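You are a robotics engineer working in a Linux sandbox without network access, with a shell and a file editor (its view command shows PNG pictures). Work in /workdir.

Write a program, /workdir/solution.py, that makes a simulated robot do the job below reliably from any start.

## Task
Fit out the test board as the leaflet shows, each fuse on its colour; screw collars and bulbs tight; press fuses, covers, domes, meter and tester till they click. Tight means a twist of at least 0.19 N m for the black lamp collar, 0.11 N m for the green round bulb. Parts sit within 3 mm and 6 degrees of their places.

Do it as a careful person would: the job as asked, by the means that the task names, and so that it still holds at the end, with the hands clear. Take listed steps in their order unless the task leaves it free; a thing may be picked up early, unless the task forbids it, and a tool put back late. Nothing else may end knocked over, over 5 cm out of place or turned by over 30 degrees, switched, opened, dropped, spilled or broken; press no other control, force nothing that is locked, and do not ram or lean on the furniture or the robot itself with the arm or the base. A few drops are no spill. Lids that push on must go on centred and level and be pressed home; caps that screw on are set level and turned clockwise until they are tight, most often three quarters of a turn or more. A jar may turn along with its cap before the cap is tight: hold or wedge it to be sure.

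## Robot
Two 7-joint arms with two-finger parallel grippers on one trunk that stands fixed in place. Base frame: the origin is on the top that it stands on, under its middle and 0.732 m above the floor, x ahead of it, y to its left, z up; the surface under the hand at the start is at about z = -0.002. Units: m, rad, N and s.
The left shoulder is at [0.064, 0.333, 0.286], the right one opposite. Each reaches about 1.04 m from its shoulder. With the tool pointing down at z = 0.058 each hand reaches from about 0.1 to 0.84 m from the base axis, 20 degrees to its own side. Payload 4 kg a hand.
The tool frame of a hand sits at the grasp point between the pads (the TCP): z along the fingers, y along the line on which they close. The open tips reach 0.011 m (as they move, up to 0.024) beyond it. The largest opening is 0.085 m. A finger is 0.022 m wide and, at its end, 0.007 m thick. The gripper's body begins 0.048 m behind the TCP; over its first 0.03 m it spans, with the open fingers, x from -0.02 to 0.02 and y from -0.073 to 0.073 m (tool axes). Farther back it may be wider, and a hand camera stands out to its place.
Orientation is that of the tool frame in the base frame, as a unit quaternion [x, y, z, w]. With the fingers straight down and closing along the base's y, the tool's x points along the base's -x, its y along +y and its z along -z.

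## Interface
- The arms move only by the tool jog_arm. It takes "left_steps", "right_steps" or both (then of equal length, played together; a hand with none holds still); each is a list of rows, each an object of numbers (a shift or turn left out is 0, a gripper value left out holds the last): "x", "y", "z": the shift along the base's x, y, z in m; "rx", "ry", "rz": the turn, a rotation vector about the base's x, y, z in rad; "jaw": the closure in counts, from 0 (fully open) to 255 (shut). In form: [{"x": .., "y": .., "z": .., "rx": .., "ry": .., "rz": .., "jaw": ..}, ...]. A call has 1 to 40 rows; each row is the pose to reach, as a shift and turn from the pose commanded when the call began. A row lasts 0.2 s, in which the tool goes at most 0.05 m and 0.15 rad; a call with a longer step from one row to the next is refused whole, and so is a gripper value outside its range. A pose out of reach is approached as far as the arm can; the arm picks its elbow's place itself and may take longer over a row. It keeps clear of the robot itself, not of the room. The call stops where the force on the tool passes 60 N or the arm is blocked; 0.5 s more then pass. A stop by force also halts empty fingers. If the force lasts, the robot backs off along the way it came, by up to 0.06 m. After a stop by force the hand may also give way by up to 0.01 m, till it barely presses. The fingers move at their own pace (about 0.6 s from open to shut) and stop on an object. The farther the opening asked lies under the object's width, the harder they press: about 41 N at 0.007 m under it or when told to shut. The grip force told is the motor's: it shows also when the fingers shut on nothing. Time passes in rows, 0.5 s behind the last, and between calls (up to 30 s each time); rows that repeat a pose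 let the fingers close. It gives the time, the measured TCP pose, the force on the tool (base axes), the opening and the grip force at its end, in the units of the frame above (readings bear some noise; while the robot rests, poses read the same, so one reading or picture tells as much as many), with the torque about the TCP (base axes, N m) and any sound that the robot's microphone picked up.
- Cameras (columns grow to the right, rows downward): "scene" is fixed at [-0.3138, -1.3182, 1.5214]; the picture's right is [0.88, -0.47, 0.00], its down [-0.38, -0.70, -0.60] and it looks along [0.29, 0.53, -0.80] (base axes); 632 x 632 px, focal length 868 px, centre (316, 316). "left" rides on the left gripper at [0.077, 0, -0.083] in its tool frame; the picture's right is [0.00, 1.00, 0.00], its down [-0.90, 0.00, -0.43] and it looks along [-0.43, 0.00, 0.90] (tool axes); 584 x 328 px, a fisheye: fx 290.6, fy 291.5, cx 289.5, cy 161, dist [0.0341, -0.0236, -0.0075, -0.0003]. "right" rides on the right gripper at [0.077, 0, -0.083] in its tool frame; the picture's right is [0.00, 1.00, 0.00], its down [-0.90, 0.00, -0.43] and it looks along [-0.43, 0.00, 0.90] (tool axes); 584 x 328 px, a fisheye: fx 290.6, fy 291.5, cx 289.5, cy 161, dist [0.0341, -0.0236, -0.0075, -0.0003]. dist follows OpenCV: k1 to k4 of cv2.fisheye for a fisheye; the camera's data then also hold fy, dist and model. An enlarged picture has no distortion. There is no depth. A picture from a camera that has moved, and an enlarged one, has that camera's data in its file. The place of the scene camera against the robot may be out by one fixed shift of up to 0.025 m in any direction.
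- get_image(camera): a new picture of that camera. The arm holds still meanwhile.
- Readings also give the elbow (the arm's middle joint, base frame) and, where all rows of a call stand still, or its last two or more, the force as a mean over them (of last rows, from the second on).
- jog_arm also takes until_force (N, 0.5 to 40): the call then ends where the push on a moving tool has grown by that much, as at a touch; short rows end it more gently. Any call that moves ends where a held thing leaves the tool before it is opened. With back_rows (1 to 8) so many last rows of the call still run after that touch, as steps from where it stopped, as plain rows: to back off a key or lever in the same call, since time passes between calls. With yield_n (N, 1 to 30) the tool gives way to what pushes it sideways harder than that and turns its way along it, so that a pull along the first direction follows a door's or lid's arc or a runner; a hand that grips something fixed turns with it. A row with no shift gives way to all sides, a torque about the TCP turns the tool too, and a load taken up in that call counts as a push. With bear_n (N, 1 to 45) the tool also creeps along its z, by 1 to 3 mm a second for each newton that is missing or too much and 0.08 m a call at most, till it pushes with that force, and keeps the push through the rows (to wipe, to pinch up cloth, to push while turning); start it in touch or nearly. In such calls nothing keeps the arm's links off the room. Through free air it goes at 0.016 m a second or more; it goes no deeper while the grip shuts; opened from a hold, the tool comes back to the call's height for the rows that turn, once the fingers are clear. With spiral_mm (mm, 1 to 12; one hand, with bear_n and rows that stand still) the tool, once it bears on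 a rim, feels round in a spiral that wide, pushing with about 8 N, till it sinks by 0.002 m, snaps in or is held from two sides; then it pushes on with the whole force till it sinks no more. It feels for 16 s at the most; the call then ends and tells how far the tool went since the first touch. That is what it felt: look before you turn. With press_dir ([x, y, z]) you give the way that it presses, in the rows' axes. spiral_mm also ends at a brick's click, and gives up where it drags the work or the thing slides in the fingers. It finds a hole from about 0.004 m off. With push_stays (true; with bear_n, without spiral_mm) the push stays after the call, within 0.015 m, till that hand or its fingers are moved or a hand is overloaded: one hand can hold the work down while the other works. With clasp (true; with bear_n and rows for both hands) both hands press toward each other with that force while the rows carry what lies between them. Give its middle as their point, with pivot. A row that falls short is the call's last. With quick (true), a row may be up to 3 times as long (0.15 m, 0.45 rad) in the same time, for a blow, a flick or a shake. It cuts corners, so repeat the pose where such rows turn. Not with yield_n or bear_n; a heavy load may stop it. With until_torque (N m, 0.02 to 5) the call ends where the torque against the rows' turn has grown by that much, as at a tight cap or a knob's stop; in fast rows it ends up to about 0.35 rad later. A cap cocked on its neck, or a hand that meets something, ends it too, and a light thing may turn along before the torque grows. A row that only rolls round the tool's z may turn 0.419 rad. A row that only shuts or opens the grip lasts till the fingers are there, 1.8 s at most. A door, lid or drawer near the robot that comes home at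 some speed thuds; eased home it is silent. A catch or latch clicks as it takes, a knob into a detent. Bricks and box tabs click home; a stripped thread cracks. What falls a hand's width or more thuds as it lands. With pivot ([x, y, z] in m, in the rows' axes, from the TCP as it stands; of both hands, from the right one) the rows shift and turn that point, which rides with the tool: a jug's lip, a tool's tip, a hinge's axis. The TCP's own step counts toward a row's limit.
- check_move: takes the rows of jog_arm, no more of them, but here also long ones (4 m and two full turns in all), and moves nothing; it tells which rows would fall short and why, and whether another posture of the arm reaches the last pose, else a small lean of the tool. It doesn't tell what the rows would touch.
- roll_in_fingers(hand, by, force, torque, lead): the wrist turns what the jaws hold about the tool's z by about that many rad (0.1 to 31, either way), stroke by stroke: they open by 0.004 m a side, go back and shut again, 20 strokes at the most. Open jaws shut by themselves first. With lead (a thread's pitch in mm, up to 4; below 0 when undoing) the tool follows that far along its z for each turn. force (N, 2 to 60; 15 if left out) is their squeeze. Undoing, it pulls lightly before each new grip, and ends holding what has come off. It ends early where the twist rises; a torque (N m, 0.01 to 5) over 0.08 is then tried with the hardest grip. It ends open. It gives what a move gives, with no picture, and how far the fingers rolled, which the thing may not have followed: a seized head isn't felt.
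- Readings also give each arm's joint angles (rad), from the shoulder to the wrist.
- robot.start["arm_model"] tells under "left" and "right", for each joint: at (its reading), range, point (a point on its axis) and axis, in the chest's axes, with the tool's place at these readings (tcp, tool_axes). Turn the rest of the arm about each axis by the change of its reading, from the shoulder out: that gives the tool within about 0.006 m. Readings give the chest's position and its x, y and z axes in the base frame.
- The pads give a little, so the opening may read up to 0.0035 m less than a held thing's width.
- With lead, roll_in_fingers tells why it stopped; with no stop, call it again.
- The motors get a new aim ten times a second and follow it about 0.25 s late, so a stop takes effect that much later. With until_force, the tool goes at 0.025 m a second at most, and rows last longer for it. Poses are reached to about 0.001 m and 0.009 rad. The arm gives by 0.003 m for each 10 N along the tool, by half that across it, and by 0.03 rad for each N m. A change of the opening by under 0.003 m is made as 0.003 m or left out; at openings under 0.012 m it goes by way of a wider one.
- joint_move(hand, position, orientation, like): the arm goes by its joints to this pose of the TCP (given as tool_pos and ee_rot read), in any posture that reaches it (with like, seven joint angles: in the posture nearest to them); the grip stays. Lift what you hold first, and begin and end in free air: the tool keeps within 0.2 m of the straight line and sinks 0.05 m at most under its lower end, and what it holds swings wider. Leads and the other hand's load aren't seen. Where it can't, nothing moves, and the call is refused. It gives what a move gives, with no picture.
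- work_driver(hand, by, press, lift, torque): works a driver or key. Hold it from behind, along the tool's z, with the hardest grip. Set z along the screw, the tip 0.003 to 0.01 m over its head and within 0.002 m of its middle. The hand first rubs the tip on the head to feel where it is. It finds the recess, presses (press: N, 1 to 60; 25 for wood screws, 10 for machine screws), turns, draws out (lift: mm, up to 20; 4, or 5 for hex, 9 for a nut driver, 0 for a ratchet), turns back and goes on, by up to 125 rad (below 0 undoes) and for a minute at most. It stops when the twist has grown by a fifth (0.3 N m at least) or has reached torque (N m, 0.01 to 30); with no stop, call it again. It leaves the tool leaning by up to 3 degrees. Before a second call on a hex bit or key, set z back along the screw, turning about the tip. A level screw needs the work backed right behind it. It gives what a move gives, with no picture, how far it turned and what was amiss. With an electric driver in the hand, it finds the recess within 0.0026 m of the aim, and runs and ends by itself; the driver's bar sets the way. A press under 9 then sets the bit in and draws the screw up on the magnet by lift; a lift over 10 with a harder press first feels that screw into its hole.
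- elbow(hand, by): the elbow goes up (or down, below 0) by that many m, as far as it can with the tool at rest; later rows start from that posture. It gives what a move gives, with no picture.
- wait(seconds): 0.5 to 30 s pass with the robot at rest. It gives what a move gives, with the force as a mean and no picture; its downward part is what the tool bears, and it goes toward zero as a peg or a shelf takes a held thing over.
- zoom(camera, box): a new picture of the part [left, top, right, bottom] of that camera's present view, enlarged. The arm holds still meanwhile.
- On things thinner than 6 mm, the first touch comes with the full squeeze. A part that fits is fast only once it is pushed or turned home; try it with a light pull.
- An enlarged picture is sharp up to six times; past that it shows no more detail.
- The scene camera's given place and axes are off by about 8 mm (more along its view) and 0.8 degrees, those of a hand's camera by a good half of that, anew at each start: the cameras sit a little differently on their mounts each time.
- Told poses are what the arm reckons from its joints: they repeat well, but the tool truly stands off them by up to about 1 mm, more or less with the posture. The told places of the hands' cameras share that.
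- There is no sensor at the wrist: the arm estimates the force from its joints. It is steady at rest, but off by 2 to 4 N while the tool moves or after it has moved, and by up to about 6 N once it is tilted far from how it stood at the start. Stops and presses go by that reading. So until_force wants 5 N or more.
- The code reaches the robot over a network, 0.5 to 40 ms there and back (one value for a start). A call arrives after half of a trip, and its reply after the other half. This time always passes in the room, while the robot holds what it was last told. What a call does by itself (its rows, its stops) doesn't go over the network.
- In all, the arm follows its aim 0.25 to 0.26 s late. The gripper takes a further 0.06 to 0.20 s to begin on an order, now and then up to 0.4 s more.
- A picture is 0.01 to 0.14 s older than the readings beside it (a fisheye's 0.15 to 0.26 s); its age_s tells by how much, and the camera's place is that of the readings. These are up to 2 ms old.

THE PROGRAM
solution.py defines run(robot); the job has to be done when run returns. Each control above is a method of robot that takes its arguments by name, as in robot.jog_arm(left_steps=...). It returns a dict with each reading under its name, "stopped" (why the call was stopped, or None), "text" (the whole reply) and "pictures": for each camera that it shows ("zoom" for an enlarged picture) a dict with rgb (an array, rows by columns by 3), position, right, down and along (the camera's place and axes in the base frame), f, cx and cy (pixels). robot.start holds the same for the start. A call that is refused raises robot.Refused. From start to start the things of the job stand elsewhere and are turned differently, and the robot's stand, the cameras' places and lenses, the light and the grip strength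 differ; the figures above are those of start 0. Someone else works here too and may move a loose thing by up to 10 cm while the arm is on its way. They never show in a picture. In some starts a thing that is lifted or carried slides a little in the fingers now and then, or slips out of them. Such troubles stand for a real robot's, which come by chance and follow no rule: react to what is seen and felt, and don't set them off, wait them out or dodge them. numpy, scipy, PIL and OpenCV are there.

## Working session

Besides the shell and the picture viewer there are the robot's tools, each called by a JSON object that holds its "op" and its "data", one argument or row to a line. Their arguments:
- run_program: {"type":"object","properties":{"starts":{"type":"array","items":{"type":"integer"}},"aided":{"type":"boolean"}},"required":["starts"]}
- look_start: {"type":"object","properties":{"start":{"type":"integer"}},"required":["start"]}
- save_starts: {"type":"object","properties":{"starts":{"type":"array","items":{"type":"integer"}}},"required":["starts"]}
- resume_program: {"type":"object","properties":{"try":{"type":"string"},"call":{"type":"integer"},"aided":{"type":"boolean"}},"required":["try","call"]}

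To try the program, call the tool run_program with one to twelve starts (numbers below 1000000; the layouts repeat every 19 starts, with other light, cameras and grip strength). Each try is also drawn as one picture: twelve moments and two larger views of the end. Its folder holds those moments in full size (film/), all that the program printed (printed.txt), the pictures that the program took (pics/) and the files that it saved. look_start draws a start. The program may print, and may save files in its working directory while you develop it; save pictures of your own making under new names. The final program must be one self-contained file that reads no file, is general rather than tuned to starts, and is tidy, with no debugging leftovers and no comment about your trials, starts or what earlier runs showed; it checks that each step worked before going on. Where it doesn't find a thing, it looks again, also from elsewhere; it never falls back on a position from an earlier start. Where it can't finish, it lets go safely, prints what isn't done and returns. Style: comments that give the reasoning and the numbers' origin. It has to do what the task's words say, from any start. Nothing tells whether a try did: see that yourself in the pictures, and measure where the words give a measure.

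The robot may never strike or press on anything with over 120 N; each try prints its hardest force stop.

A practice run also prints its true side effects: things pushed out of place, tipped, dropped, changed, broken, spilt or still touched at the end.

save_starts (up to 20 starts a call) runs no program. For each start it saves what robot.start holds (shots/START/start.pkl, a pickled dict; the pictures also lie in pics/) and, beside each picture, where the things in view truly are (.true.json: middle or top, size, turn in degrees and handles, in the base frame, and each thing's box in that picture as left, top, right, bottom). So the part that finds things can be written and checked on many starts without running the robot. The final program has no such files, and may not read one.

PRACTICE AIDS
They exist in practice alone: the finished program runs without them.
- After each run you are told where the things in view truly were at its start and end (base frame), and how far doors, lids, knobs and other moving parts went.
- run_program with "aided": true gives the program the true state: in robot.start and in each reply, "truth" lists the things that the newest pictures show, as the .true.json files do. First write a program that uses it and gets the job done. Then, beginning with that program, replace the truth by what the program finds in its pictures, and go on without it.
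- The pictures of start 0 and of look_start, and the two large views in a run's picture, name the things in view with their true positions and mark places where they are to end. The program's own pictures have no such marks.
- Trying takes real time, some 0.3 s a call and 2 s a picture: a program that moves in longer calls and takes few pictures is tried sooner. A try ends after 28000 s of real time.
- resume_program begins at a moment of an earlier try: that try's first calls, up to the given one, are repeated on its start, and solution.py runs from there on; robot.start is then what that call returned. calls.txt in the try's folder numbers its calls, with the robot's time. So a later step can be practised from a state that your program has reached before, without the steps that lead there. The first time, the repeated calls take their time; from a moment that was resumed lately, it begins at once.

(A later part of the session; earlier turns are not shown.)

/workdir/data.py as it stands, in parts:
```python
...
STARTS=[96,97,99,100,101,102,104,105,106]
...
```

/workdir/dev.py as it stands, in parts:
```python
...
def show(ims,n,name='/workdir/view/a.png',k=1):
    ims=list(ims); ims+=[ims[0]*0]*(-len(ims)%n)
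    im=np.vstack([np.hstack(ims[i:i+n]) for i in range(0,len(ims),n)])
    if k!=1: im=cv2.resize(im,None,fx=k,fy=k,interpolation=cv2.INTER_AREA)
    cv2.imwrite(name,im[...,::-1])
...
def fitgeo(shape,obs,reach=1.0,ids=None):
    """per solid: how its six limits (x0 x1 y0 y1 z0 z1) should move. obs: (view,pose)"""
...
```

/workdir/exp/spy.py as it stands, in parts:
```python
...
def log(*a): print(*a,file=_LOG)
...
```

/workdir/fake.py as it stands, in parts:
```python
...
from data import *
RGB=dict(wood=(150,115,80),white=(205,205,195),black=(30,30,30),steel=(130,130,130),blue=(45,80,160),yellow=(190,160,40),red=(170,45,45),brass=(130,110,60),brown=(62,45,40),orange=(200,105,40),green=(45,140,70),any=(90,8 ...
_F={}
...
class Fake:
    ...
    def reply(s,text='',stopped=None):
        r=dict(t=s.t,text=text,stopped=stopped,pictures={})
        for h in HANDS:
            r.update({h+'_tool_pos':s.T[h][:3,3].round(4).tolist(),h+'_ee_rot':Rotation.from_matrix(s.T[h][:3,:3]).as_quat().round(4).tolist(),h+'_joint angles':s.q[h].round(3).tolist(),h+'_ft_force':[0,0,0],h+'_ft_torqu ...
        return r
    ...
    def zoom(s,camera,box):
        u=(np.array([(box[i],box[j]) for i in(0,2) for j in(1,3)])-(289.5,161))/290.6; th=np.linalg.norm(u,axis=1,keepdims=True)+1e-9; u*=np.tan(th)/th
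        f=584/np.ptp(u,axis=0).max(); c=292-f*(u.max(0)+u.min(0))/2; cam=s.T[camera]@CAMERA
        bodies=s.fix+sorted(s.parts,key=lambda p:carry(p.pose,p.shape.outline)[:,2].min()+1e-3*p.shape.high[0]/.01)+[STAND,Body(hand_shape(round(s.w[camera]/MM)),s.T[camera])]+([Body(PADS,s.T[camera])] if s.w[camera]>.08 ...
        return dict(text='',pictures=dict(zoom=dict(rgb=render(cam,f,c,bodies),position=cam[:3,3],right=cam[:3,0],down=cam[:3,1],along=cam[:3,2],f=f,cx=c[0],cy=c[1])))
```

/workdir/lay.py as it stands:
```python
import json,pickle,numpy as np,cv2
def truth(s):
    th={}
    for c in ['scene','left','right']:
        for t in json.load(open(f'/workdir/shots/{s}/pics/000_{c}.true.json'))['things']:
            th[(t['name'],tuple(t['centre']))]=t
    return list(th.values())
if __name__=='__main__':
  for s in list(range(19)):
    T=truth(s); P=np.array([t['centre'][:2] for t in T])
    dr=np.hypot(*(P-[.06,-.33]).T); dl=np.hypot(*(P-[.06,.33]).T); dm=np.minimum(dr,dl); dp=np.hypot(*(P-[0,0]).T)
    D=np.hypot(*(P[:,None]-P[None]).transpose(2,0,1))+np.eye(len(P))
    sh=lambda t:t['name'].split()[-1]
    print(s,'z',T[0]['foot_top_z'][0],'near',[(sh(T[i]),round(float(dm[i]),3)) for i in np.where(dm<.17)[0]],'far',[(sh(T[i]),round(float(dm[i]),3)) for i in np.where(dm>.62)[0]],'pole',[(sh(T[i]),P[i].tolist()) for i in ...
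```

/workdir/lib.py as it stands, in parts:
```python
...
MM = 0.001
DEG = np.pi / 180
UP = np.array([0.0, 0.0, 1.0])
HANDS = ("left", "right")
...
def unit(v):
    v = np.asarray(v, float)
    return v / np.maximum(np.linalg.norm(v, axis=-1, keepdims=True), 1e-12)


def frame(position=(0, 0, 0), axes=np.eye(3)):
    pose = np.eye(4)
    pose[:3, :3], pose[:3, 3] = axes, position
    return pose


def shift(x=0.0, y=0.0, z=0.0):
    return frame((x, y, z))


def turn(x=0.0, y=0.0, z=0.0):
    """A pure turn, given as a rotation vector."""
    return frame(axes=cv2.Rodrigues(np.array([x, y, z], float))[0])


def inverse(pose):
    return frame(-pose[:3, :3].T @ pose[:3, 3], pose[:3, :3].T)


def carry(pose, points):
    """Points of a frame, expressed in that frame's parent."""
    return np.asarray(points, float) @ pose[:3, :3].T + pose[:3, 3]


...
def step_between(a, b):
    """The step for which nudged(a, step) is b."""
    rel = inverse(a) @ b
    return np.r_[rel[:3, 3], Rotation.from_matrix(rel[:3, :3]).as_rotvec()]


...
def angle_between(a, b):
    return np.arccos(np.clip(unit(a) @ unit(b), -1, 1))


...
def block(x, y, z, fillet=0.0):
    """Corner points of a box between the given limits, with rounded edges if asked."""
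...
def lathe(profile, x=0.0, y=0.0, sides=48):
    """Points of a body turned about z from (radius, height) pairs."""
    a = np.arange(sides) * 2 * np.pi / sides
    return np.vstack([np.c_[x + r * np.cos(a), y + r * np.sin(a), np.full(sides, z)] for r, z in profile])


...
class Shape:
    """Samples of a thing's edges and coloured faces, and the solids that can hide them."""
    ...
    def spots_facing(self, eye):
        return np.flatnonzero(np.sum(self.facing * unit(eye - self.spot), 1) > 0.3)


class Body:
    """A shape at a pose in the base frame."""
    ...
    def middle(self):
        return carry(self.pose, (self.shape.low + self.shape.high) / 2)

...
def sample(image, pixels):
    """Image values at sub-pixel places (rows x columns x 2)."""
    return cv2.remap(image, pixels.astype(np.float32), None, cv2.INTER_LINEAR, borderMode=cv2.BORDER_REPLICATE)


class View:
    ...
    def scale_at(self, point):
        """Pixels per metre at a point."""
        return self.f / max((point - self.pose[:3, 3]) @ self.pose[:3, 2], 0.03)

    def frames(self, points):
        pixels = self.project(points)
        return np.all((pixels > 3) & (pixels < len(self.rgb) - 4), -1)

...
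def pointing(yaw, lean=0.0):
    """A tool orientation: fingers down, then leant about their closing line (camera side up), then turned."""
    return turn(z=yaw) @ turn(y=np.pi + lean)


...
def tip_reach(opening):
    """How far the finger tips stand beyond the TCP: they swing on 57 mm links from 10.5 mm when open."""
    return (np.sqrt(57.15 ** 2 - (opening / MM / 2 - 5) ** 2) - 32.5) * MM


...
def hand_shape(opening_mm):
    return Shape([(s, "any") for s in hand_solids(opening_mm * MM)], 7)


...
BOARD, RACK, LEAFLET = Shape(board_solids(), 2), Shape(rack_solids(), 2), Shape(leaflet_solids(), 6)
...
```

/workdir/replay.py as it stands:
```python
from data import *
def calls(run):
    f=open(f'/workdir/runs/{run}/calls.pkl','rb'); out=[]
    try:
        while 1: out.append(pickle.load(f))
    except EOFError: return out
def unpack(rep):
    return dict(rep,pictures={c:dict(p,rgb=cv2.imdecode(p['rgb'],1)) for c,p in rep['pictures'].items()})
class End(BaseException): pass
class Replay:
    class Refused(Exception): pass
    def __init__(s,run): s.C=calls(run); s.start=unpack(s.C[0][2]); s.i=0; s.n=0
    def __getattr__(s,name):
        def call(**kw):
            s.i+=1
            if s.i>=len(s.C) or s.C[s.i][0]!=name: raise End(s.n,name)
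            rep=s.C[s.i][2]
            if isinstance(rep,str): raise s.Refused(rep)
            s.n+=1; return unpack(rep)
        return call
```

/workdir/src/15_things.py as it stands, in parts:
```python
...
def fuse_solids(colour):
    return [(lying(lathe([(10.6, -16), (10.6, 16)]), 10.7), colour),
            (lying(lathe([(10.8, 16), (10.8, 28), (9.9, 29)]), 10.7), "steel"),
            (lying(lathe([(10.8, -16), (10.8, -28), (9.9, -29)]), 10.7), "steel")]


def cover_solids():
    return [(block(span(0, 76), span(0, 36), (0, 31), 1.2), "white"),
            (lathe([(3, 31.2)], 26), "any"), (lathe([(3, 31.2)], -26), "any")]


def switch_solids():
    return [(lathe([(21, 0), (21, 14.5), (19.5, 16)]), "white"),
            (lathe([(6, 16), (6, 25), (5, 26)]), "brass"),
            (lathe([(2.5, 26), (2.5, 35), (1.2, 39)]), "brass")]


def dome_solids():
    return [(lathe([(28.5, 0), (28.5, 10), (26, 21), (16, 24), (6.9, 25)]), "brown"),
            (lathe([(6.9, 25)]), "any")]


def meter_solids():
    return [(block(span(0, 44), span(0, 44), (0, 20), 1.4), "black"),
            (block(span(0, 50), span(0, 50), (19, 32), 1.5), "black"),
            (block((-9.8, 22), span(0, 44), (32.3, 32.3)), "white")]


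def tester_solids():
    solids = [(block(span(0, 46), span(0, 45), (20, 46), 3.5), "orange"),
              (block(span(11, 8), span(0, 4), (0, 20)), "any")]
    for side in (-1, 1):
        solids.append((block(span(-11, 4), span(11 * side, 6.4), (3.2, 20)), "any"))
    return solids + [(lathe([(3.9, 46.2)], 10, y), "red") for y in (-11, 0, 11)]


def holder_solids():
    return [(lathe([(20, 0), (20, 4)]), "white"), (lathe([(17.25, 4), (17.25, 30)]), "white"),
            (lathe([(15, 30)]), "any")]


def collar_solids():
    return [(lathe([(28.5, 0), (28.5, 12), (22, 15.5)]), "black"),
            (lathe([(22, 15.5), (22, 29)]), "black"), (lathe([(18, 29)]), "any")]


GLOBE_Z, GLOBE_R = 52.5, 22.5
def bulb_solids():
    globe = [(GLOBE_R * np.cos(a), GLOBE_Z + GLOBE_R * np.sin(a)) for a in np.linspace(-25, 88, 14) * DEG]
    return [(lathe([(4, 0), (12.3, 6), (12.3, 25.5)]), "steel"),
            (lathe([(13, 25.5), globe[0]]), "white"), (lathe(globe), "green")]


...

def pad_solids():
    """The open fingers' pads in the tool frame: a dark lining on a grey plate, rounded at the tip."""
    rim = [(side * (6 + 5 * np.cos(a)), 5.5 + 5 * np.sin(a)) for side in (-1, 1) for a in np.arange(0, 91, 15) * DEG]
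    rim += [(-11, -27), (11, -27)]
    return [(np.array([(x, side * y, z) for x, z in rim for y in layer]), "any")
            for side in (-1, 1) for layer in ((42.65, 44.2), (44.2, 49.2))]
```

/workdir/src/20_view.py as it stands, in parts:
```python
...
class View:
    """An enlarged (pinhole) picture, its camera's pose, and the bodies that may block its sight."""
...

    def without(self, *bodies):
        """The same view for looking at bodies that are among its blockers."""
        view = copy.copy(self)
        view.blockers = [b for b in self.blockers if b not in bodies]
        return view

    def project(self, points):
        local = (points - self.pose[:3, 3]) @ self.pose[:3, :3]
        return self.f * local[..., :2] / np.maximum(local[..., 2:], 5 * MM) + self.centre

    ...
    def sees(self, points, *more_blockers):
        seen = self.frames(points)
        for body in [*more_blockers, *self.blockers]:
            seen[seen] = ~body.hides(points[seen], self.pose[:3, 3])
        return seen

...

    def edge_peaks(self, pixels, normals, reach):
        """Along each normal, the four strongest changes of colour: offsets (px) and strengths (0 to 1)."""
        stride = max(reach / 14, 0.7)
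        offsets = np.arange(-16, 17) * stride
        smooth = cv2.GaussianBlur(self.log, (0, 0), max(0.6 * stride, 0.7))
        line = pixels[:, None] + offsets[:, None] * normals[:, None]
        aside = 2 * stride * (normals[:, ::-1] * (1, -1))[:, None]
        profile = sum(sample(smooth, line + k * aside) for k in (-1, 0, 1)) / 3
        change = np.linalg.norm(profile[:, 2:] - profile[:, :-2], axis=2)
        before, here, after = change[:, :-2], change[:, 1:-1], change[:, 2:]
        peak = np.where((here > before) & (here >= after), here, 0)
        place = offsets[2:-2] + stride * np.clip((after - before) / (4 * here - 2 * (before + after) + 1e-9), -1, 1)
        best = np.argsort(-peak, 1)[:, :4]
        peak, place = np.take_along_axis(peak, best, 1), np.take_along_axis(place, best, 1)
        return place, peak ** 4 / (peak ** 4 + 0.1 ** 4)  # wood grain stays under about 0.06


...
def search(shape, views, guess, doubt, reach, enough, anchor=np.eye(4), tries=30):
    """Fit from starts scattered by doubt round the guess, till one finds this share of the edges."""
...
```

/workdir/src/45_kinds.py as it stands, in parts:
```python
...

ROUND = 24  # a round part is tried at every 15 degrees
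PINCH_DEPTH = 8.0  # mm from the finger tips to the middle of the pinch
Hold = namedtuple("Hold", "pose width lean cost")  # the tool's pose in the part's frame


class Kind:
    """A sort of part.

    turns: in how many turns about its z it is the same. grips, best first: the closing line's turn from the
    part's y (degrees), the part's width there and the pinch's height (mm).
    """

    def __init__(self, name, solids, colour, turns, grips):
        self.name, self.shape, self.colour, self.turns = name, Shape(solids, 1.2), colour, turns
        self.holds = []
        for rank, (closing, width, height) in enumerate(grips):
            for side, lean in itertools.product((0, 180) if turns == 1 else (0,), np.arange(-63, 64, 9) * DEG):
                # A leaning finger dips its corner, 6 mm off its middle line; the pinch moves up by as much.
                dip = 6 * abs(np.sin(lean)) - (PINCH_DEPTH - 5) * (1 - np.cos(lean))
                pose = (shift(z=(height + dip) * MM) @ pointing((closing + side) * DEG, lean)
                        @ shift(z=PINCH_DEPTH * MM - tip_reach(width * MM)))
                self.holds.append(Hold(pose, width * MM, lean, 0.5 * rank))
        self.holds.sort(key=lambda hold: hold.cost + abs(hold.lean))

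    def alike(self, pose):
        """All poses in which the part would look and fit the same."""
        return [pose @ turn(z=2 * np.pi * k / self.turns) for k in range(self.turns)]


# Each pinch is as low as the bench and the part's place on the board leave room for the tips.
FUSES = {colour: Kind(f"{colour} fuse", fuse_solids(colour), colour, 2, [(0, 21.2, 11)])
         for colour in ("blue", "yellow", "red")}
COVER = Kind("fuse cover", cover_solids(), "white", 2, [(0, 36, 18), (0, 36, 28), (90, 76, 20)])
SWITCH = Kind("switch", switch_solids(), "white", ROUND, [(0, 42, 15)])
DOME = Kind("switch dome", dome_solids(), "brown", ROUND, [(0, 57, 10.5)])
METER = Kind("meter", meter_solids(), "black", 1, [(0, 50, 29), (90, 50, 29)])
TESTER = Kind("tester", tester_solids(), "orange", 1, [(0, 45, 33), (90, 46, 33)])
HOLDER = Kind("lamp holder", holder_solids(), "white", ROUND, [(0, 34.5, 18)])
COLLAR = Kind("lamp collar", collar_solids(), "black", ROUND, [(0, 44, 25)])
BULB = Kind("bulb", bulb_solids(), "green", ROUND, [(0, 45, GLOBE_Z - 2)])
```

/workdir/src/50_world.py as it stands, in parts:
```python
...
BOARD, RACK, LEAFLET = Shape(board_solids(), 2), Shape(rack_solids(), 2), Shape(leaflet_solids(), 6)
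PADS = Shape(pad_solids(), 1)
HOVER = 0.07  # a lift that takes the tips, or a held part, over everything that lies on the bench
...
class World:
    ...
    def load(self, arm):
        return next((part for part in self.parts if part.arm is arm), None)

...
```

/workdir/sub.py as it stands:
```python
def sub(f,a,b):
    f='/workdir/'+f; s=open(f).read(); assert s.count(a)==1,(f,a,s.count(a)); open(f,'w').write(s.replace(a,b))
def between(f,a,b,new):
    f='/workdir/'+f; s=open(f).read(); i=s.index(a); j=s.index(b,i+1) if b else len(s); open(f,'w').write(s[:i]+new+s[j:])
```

View /workdir/view/a.png

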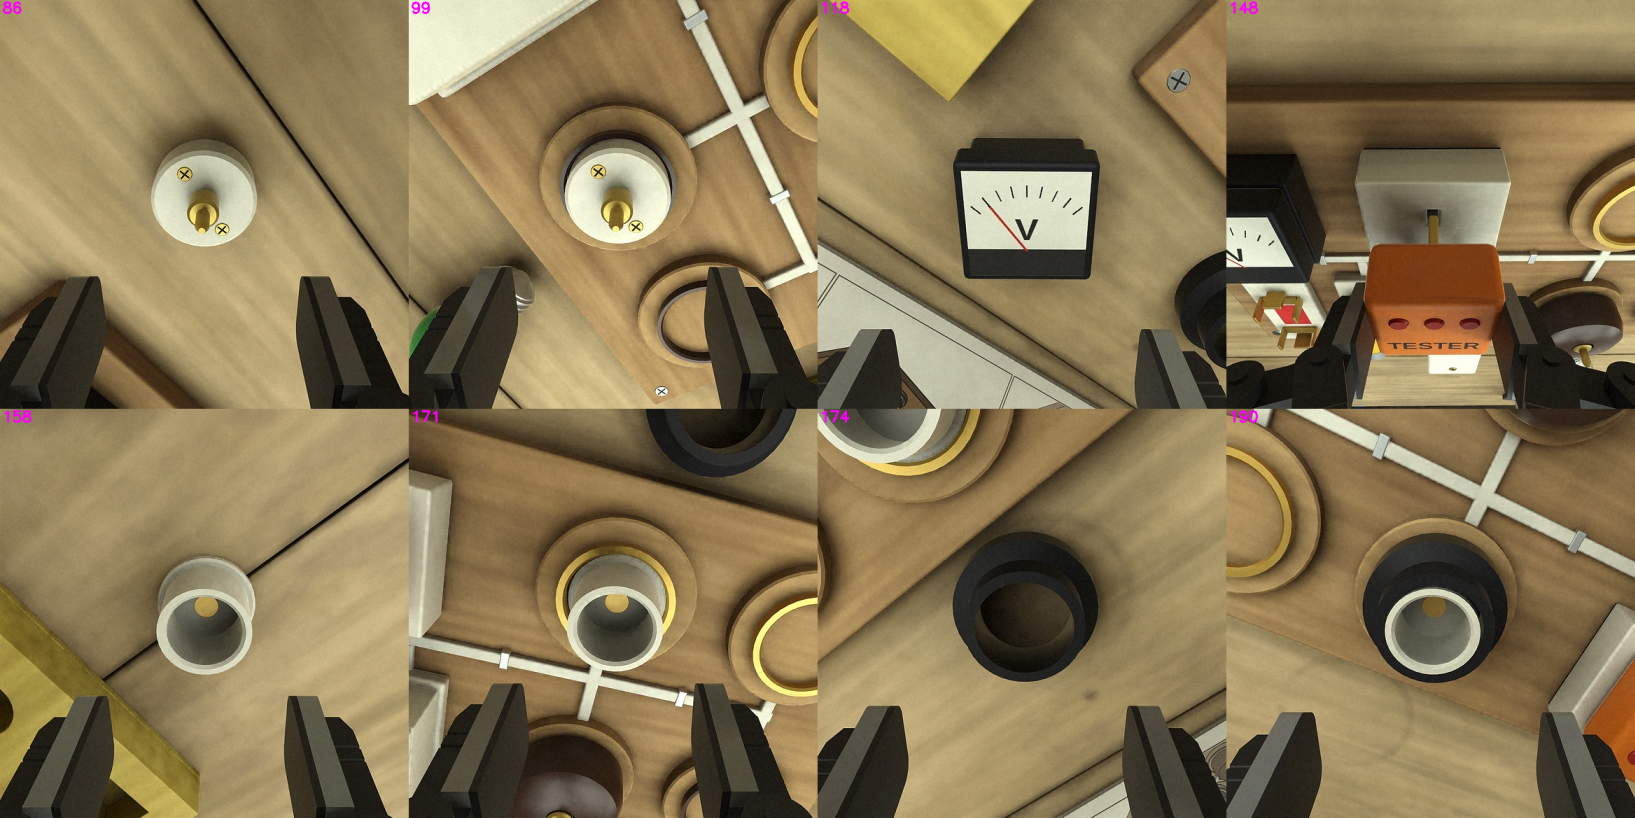

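```bash
cd /workdir && python3 - <<'EOF'
from sub import *
sub('src/15_things.py','''            (lathe([(2.5, 26), (2.5, 35), (1.2, 39)]), "brass")]''','''            (lathe([(2.5, 26), (2.5, 35), (1.2, 39)]), "brass"),
            (lathe([(3, 16.3)], y=14), "brass"), (lathe([(3, 16.3)], y=-14), "brass")]''')
sub('src/15_things.py','''def pad_solids():''','''def wall_solids():
    """The wall behind the bench; the origin is at its foot."""
    return [(block((0, 400), (-800, 1000), (0, 1300)), "any")]


def pad_solids():''')
s=open('src/15_things.py').read()
for a,b in (('"brown"','"dark"'),('"black"','"dark"'),('"steel"','"any"'),('"brass"','"any"'),('"wood"','"any"')): s=s.replace(a,b)
open('src/15_things.py','w').write(s)
sub('src/20_view.py','''    def without(self''','''    @functools.cached_property
    def tints(self):
        """Which pixels have each of the parts' colours. The limits lie midway between measured colours."""
        red, green, blue = np.moveaxis(np.log(cv2.blur(self.rgb, (3, 3)) + np.float32(8)), 2, 0)
        warm, cold, light = red - green, blue - green, (red + green + blue) / 3
        vivid = {"red": (warm > 0.55) & (cold > -0.4), "orange": (warm > 0.33) & (cold < -0.4),
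                 "yellow": (warm < 0.33) & (cold < -0.65), "green": (warm < -0.3) & (cold < -0.1), "blue": cold > 0.25}
        plain, dark = ~np.any(list(vivid.values()), 0), light < np.percentile(light, 75) - 0.6
        return vivid | {"dark": plain & dark, "white": plain & ~dark}

    def without(self''')
sub('src/20_view.py','''    def edge_peaks(self''','''    def colour_match(self, shape, pose, offsets=np.zeros((1, 2))):
        """The share of the shape's faces in sight that show their colour, with the shape moved by these pixels."""
        i = shape.spots_facing(carry(inverse(pose), self.pose[:3, 3]))
        i = i[shape.colours[i] != "any"]
        i = i[::1 + len(i) // 150]
        i = i[self.sees(carry(pose, shape.spot[i]), Body(shape, pose))]
        pixels = self.project(carry(pose, shape.spot[i]))[:, None] + offsets
        columns, rows = np.clip(pixels.round().astype(int), 0, len(self.rgb) - 1).transpose(2, 0, 1)
        hits = np.zeros(len(offsets))
        for colour in set(shape.colours[i]):
            hits += self.tints[colour][rows, columns][shape.colours[i] == colour].sum(0)
        return hits / max(len(i), 1)

    def edge_peaks(self''')
between('src/45_kinds.py','ROUND = 24',None,'''ROUND = 24  # a round part is tried at every 15 degrees
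PINCH_DEPTH = 8.0  # mm from the finger tips to the middle of the pinch
Hold = namedtuple("Hold", "pose width lean cost")  # the tool's pose in the part's frame


def rests(shape, turns):
    """The ways a shape can lie on the plane z = 0 with its middle over the origin, the most upright first."""
    poses = []
    for side in (np.eye(4), turn(z=np.pi / 2))[:1 if turns == ROUND else 2]:
        hull = ConvexHull(carry(side, shape.outline)[:, ::2].round(6))
        weight = carry(side, shape.spot.mean(0))[::2]
        for (a, b), (x, z, _) in zip(hull.points[hull.simplices], hull.equations):
            steady = min((weight - a) @ unit(b - a), (weight - b) @ unit(a - b)) > 4.5 * MM
            if steady and (turns == 1 or x > -1e-6):
                pose = turn(y=np.arctan2(x, -z)) @ side
                poses.append(shift(*-Body(shape, pose).middle[:2], -carry(pose, shape.outline)[:, 2].min()) @ pose)
    return sorted(poses, key=lambda pose: -pose[2, 2])


class Kind:
    """A sort of part.

    turns: in how many turns about its z it is the same. Each grip gives the closing line's turn from the
    part's y (degrees), the part's width there, the pinch's height (mm) and a cost for the less sure ones.
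    """

    def __init__(self, name, solids, colour, turns, grips):
        self.name, self.shape, self.colour, self.turns = name, Shape(solids, 1.2), colour, turns
        self.rests = rests(self.shape, turns)
        self.holds = []
        for closing, width, height, cost in grips:
            for side, lean in itertools.product((0, 180) if turns == 1 else (0,), np.arange(-63, 64, 9) * DEG):
                # A leaning finger dips its corner, 6 mm off its middle line; the pinch moves up by as much.
                dip = 6 * abs(np.sin(lean)) - (PINCH_DEPTH - 5) * (1 - np.cos(lean))
                pose = (shift(z=(height + dip) * MM) @ pointing((closing + side) * DEG, lean)
                        @ shift(z=PINCH_DEPTH * MM - tip_reach(width * MM)))
                self.holds.append(Hold(pose, width * MM, lean, cost))
        self.holds.sort(key=lambda hold: hold.cost + abs(hold.lean))

    def alike(self, pose):
        """All poses in which the part would look and fit the same."""
        return [pose @ turn(z=2 * np.pi * k / self.turns) for k in range(self.turns)]


# Each pinch is as low as the bench and the part's place on the board leave room for the tips.
FUSES = {colour: Kind(f"{colour} fuse", fuse_solids(colour), colour, 2, [(0, 21.2, 11, 0)])
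         for colour in ("blue", "yellow", "red")}
COVER = Kind("fuse cover", cover_solids(), "white", 2, [(0, 36, 18, 0), (0, 36, 28, 0.5), (90, 76, 20, 1)])
SWITCH = Kind("switch", switch_solids(), "white", 2, [(closing, 42, 15, 0) for closing in range(0, 180, 15)])
DOME = Kind("switch dome", dome_solids(), "dark", ROUND, [(0, 57, 10.5, 0)])
METER = Kind("meter", meter_solids(), "dark", 1, [(0, 50, 29, 0), (90, 50, 29, 0)])
TESTER = Kind("tester", tester_solids(), "orange", 1, [(0, 45, 33, 0), (90, 46, 33, 0)])
HOLDER = Kind("lamp holder", holder_solids(), "white", ROUND, [(0, 34.5, 18, 0)])
COLLAR = Kind("lamp collar", collar_solids(), "dark", ROUND, [(0, 44, 25, 0)])
BULB = Kind("bulb", bulb_solids(), "green", ROUND, [(0, 45, GLOBE_Z - 2, 0)])
KINDS = (*FUSES.values(), COVER, SWITCH, DOME, METER, TESTER, HOLDER, COLLAR, BULB)
''')
sub('src/50_world.py','PADS = Shape(pad_solids(), 1)','WALL, PADS = Shape(wall_solids(), 12), Shape(pad_solids(), 1)')
s=open('fake.py').read().replace("black=(30,30,30)","dark=(30,30,30)"); open('fake.py','w').write(s)
EOF
cat > exp/t2.py <<'EOF'
import sys; sys.path.insert(0,'/workdir')
from replay import *
for k in KINDS[2:]: print(k.name,[round(angle_between(r[:3,2],UP)/DEG) for r in k.rests])
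C=[c for c in calls('011_start4') if not isinstance(c[2],str)]
B,M=pickle.load(open('runs/011_start4/state.pkl','rb'))
def vw(i):
    r=unpack(C[i][2]); h=C[i][1]['camera']; j=i
    while h+'_tool_pos' not in C[j][2]: j-=1
    q=C[j][2]; T=frame(q[h+'_tool_pos'],Rotation.from_quat(q[h+'_ee_rot']).as_matrix())
    return View(r['pictures']['zoom'],M[HANDS.index(h)],[Body(hand_shape(round(q[h+'_grip_width']/MM)),T)])
v=vw(99); P,s=search(SWITCH.shape,[v],B@shift(-.052,-.052,.024),[.002,.002,.001,.001,.001,.1],.002,.9); print(s); fitgeo(SWITCH.shape,[(v,P)])
ims=[]
for s in STARTS:
    B,V,_=load(s); V=V[:4]; out=[]
    t=time.time()
    for sh,g,d in ((LEAFLET,shift(.232,-.104),[.015,.015,.001,.001,.001,.035]),(RACK,shift(.045,-.263),[.015,.015,.001,.001,.001,.035]),(WALL,shift(.43),[.015,.001,.001,.001,.001,.035])):
        P,sc=search(sh,V,B@g,d,.012,.6,tries=12); out.append((sh,P)); V=[copy.copy(v) for v in V]
        for v in V: v.blockers=v.blockers+[Body(sh,P)]
        print('%.2f'%sc,step_between(B,P)[[0,1,5]]*[1e3,1e3,57.3],end=' | ')
    print(s,step_between(out[0][1],out[2][1])[[0,1,5]]*[1e3,1e3,57.3],'%.1f'%(time.time()-t))
EOF
python3 exp/t2.py
```

```text
red fuse [0, 90, 180]
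fuse cover [0, 0, 90, 90, 180]
switch [0, 0, 90, 90, 129, 129]
switch dome [0, 180]
meter [0, 0, 81, 81, 81, 81, 180, 180]
tester [9, 15, 15, 90, 90, 90, 90, 179, 180]
lamp holder [0, 96, 180]
lamp collar [0, 111, 180]
bulb [77]
0.9103426933288574
 0 mid   -0.27   -0.38 size   42.32   42.30 z   1.84  14.51 d [-0.43 -0.11 -0.53 -0.23  1.84 -1.49] n 277 sup 0.84
 1 mid   -0.03   -0.06 size   11.92   11.98 z  15.57  26.53 d [ 0.01 -0.07 -0.05 -0.07 -0.43  0.53] n 86 sup 0.88
 2 mid   -0.10   -0.11 size    5.15    5.18 z  26.42  38.72 d [-0.17 -0.02 -0.21 -0.02  0.42 -0.28] n 36 sup 0.97
 3 mid    0.34   14.09 size    5.32    6.12 z  15.70  16.14 d [ 0.67 -0.    0.03  0.15  0.   -0.26] n 24 sup 0.92
 4 mid    0.32  -13.93 size    5.53    6.08 z  15.70  16.14 d [ 0.56  0.09  0.03  0.1   0.   -0.26] n 15 sup 0.93
0.90 [ 215.22 -106.95   -2.13] | 0.84 [  45.14 -266.07   -0.09] | 0.87 [434.62  -0.01  -0.06] | 96 [215.27 115.02   2.07] 0.3
0.62 [224.84 -75.4   -0.99] | 0.88 [  42.82 -264.44   -0.12] | 0.99 [435.83  -0.    -0.26] | 97 [209.66  79.02   0.73] 0.3
0.70 [ 227.65 -119.61   -0.26] | 0.79 [  44.12 -267.94   -0.07] | 1.00 [435.24   0.    -0.22] | 99 [207.03 120.56   0.05] 0.3
0.69 [ 225.77 -117.96   -0.54] | 0.90 [  45.49 -264.11   -0.14] | 0.88 [434.96   0.01  -0.03] | 100 [208.06 119.95   0.52] 0.3
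0.77 [ 225.97 -120.99    0.72] | 0.95 [  45.73 -265.24    0.01] | 1.00 [435.19  -0.    -0.09] | 101 [210.73 118.35  -0.81] 0.3
0.71 [229.4  -85.64   0.24] | 0.86 [  47.55 -264.52    0.14] | 0.97 [434.21   0.     0.27] | 102 [205.16  84.8    0.04] 0.3
0.73 [ 202.99 -106.56   -4.36] | 0.76 [  41.4  -266.56   -0.26] | 0.97 [434.24   0.03  -0.14] | 104 [222.47 123.88   4.23] 0.3
0.69 [ 229.53 -102.22    1.83] | 0.80 [  46.26 -265.58   -0.02] | 0.57 [433.79  -0.    -0.37] | 105 [207.41  95.65  -2.2 ] 0.7
0.83 [ 229.61 -105.35    0.77] | 0.91 [  49.43 -266.26   -0.05] | 0.98 [433.82   0.     0.56] | 106 [205.6  102.61  -0.21] 0.3
```

```bash
cd /workdir && cat > exp/t1.py <<'EOF'
import sys; sys.path.insert(0,'/workdir')
from data import *
import json,glob
t=[t for t in truth(8) if 'tester' in t['name']][0]; print(t)
ims=[]
for f in sorted(glob.glob('runs/007_start103/pics/*zoom.json')+glob.glob('runs/002_start8/pics/*zoom.json')+glob.glob('shots/8/pics/*scene.json')):
    p=json.load(open(f)); p['rgb']=cv2.imread(f[:-4]+'png')[...,::-1].copy(); v=View(p); u=v.project(np.array(t['centre'])); print(f,u)
    if v.frames(np.array(t['centre'])):
        r=int(v.scale_at(np.array(t['centre']))*.07); ims.append(cv2.resize(cv2.getRectSubPix(v.rgb,(2*r,2*r),tuple(map(float,u))),(400,400),interpolation=cv2.INTER_CUBIC))
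show(ims,len(ims))
EOF
python3 exp/t1.py
```

```text
{'name': 'orange socket tester', 'centre': [0.272, -0.507, 0.017], 'size': [0.046, 0.046, 0.046], 'yaw': 175.0, 'tilt': 48, 'foot_top_z': [-0.015, 0.05], 'box': [113, -58, 173, 1]}
runs/002_start8/pics/001_zoom.json [-106.55  582.6 ]
runs/002_start8/pics/002_zoom.json [-535.85 1356.09]
runs/002_start8/pics/003_zoom.json [-989.91  950.29]
runs/002_start8/pics/004_zoom.json [-300.18  935.72]
runs/002_start8/pics/005_zoom.json [-662.51  552.84]
runs/002_start8/pics/006_zoom.json [389.35 513.27]
runs/002_start8/pics/007_zoom.json [123.52 287.85]
runs/007_start103/pics/005_zoom.json [750.16 268.02]
runs/007_start103/pics/006_zoom.json [355.12 358.91]
shots/8/pics/000_scene.json [292.86 362.08]
```

View /workdir/view/a.png

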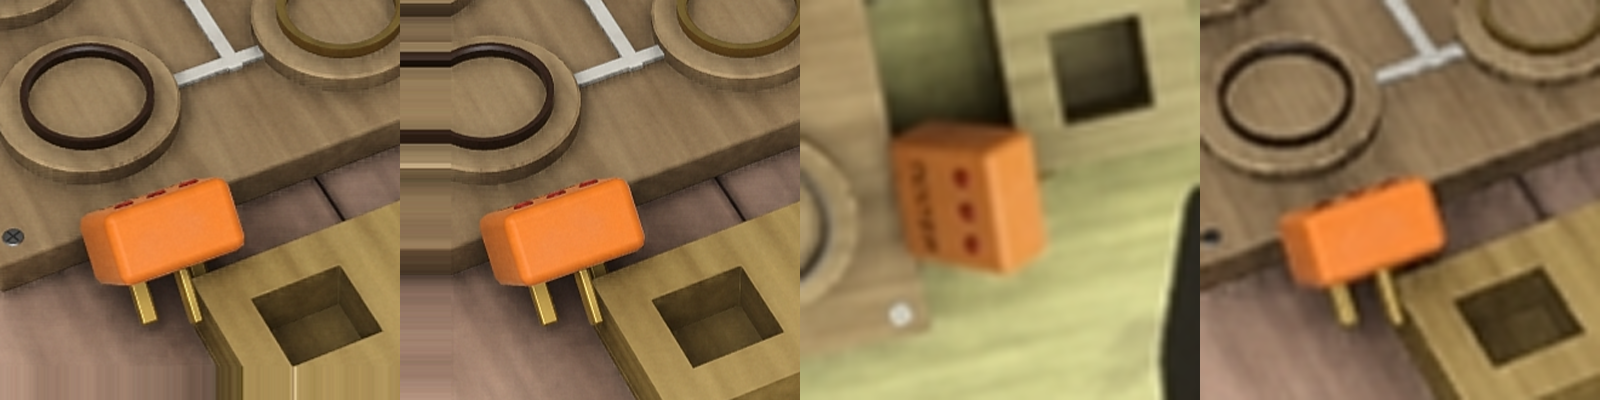

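```bash
cd /workdir && cat > exp/t1.py <<'EOF'
import sys; sys.path.insert(0,'/workdir')
from data import *
ims=[]
CELL=.004
x,y=np.meshgrid(np.arange(.42,-.4,-CELL),np.arange(.66,-.61,-CELL),indexing='ij')
for s,k in ((101,0),(101,1),(104,1),(100,0),(100,1),(105,1),(97,1),(102,1),(99,1)):
    B,V,P=load(s); v=V[k]; v.blockers+=[Body(BOARD,B),Body(RACK,B@shift(.045,-.265)),Body(LEAFLET,search(LEAFLET,V[:4],B@shift(.225,-.104),[.015,.015,.001,.001,.001,.035],.012,.6)[0])]
    cells=carry(B,np.stack([x,y,0*x],-1)); t=time.time()
    seen=v.sees(cells.reshape(-1,3)).reshape(x.shape); print('%.2f'%(time.time()-t),end=' ')
    seen=cv2.erode(seen.astype(np.uint8),np.ones((3,3)))>0
    L=sample(np.log(cv2.blur(v.rgb,(3,3))+np.float32(8)),v.project(cells))
    F=np.stack([L[...,0]-L[...,1],L[...,2]-L[...,1],L.mean(2)],-1); F-=np.median(F[seen],0); F[~seen]=0
    F/=(.05,.06,.2)
    G=(cv2.medianBlur(np.clip(F*20+128,0,255).astype(np.uint8),31)-128.)/20
    D=np.abs(F-G)
    ims.append(np.clip(D*128,0,255).astype(np.uint8)|(~seen[...,None]*np.uint8(60)))
show(ims,3,k=1.5)
EOF
python3 exp/t1.py
```

```text
0.08 0.18 0.08 0.09 0.05 0.07 0.06 0.07 0.07 
```

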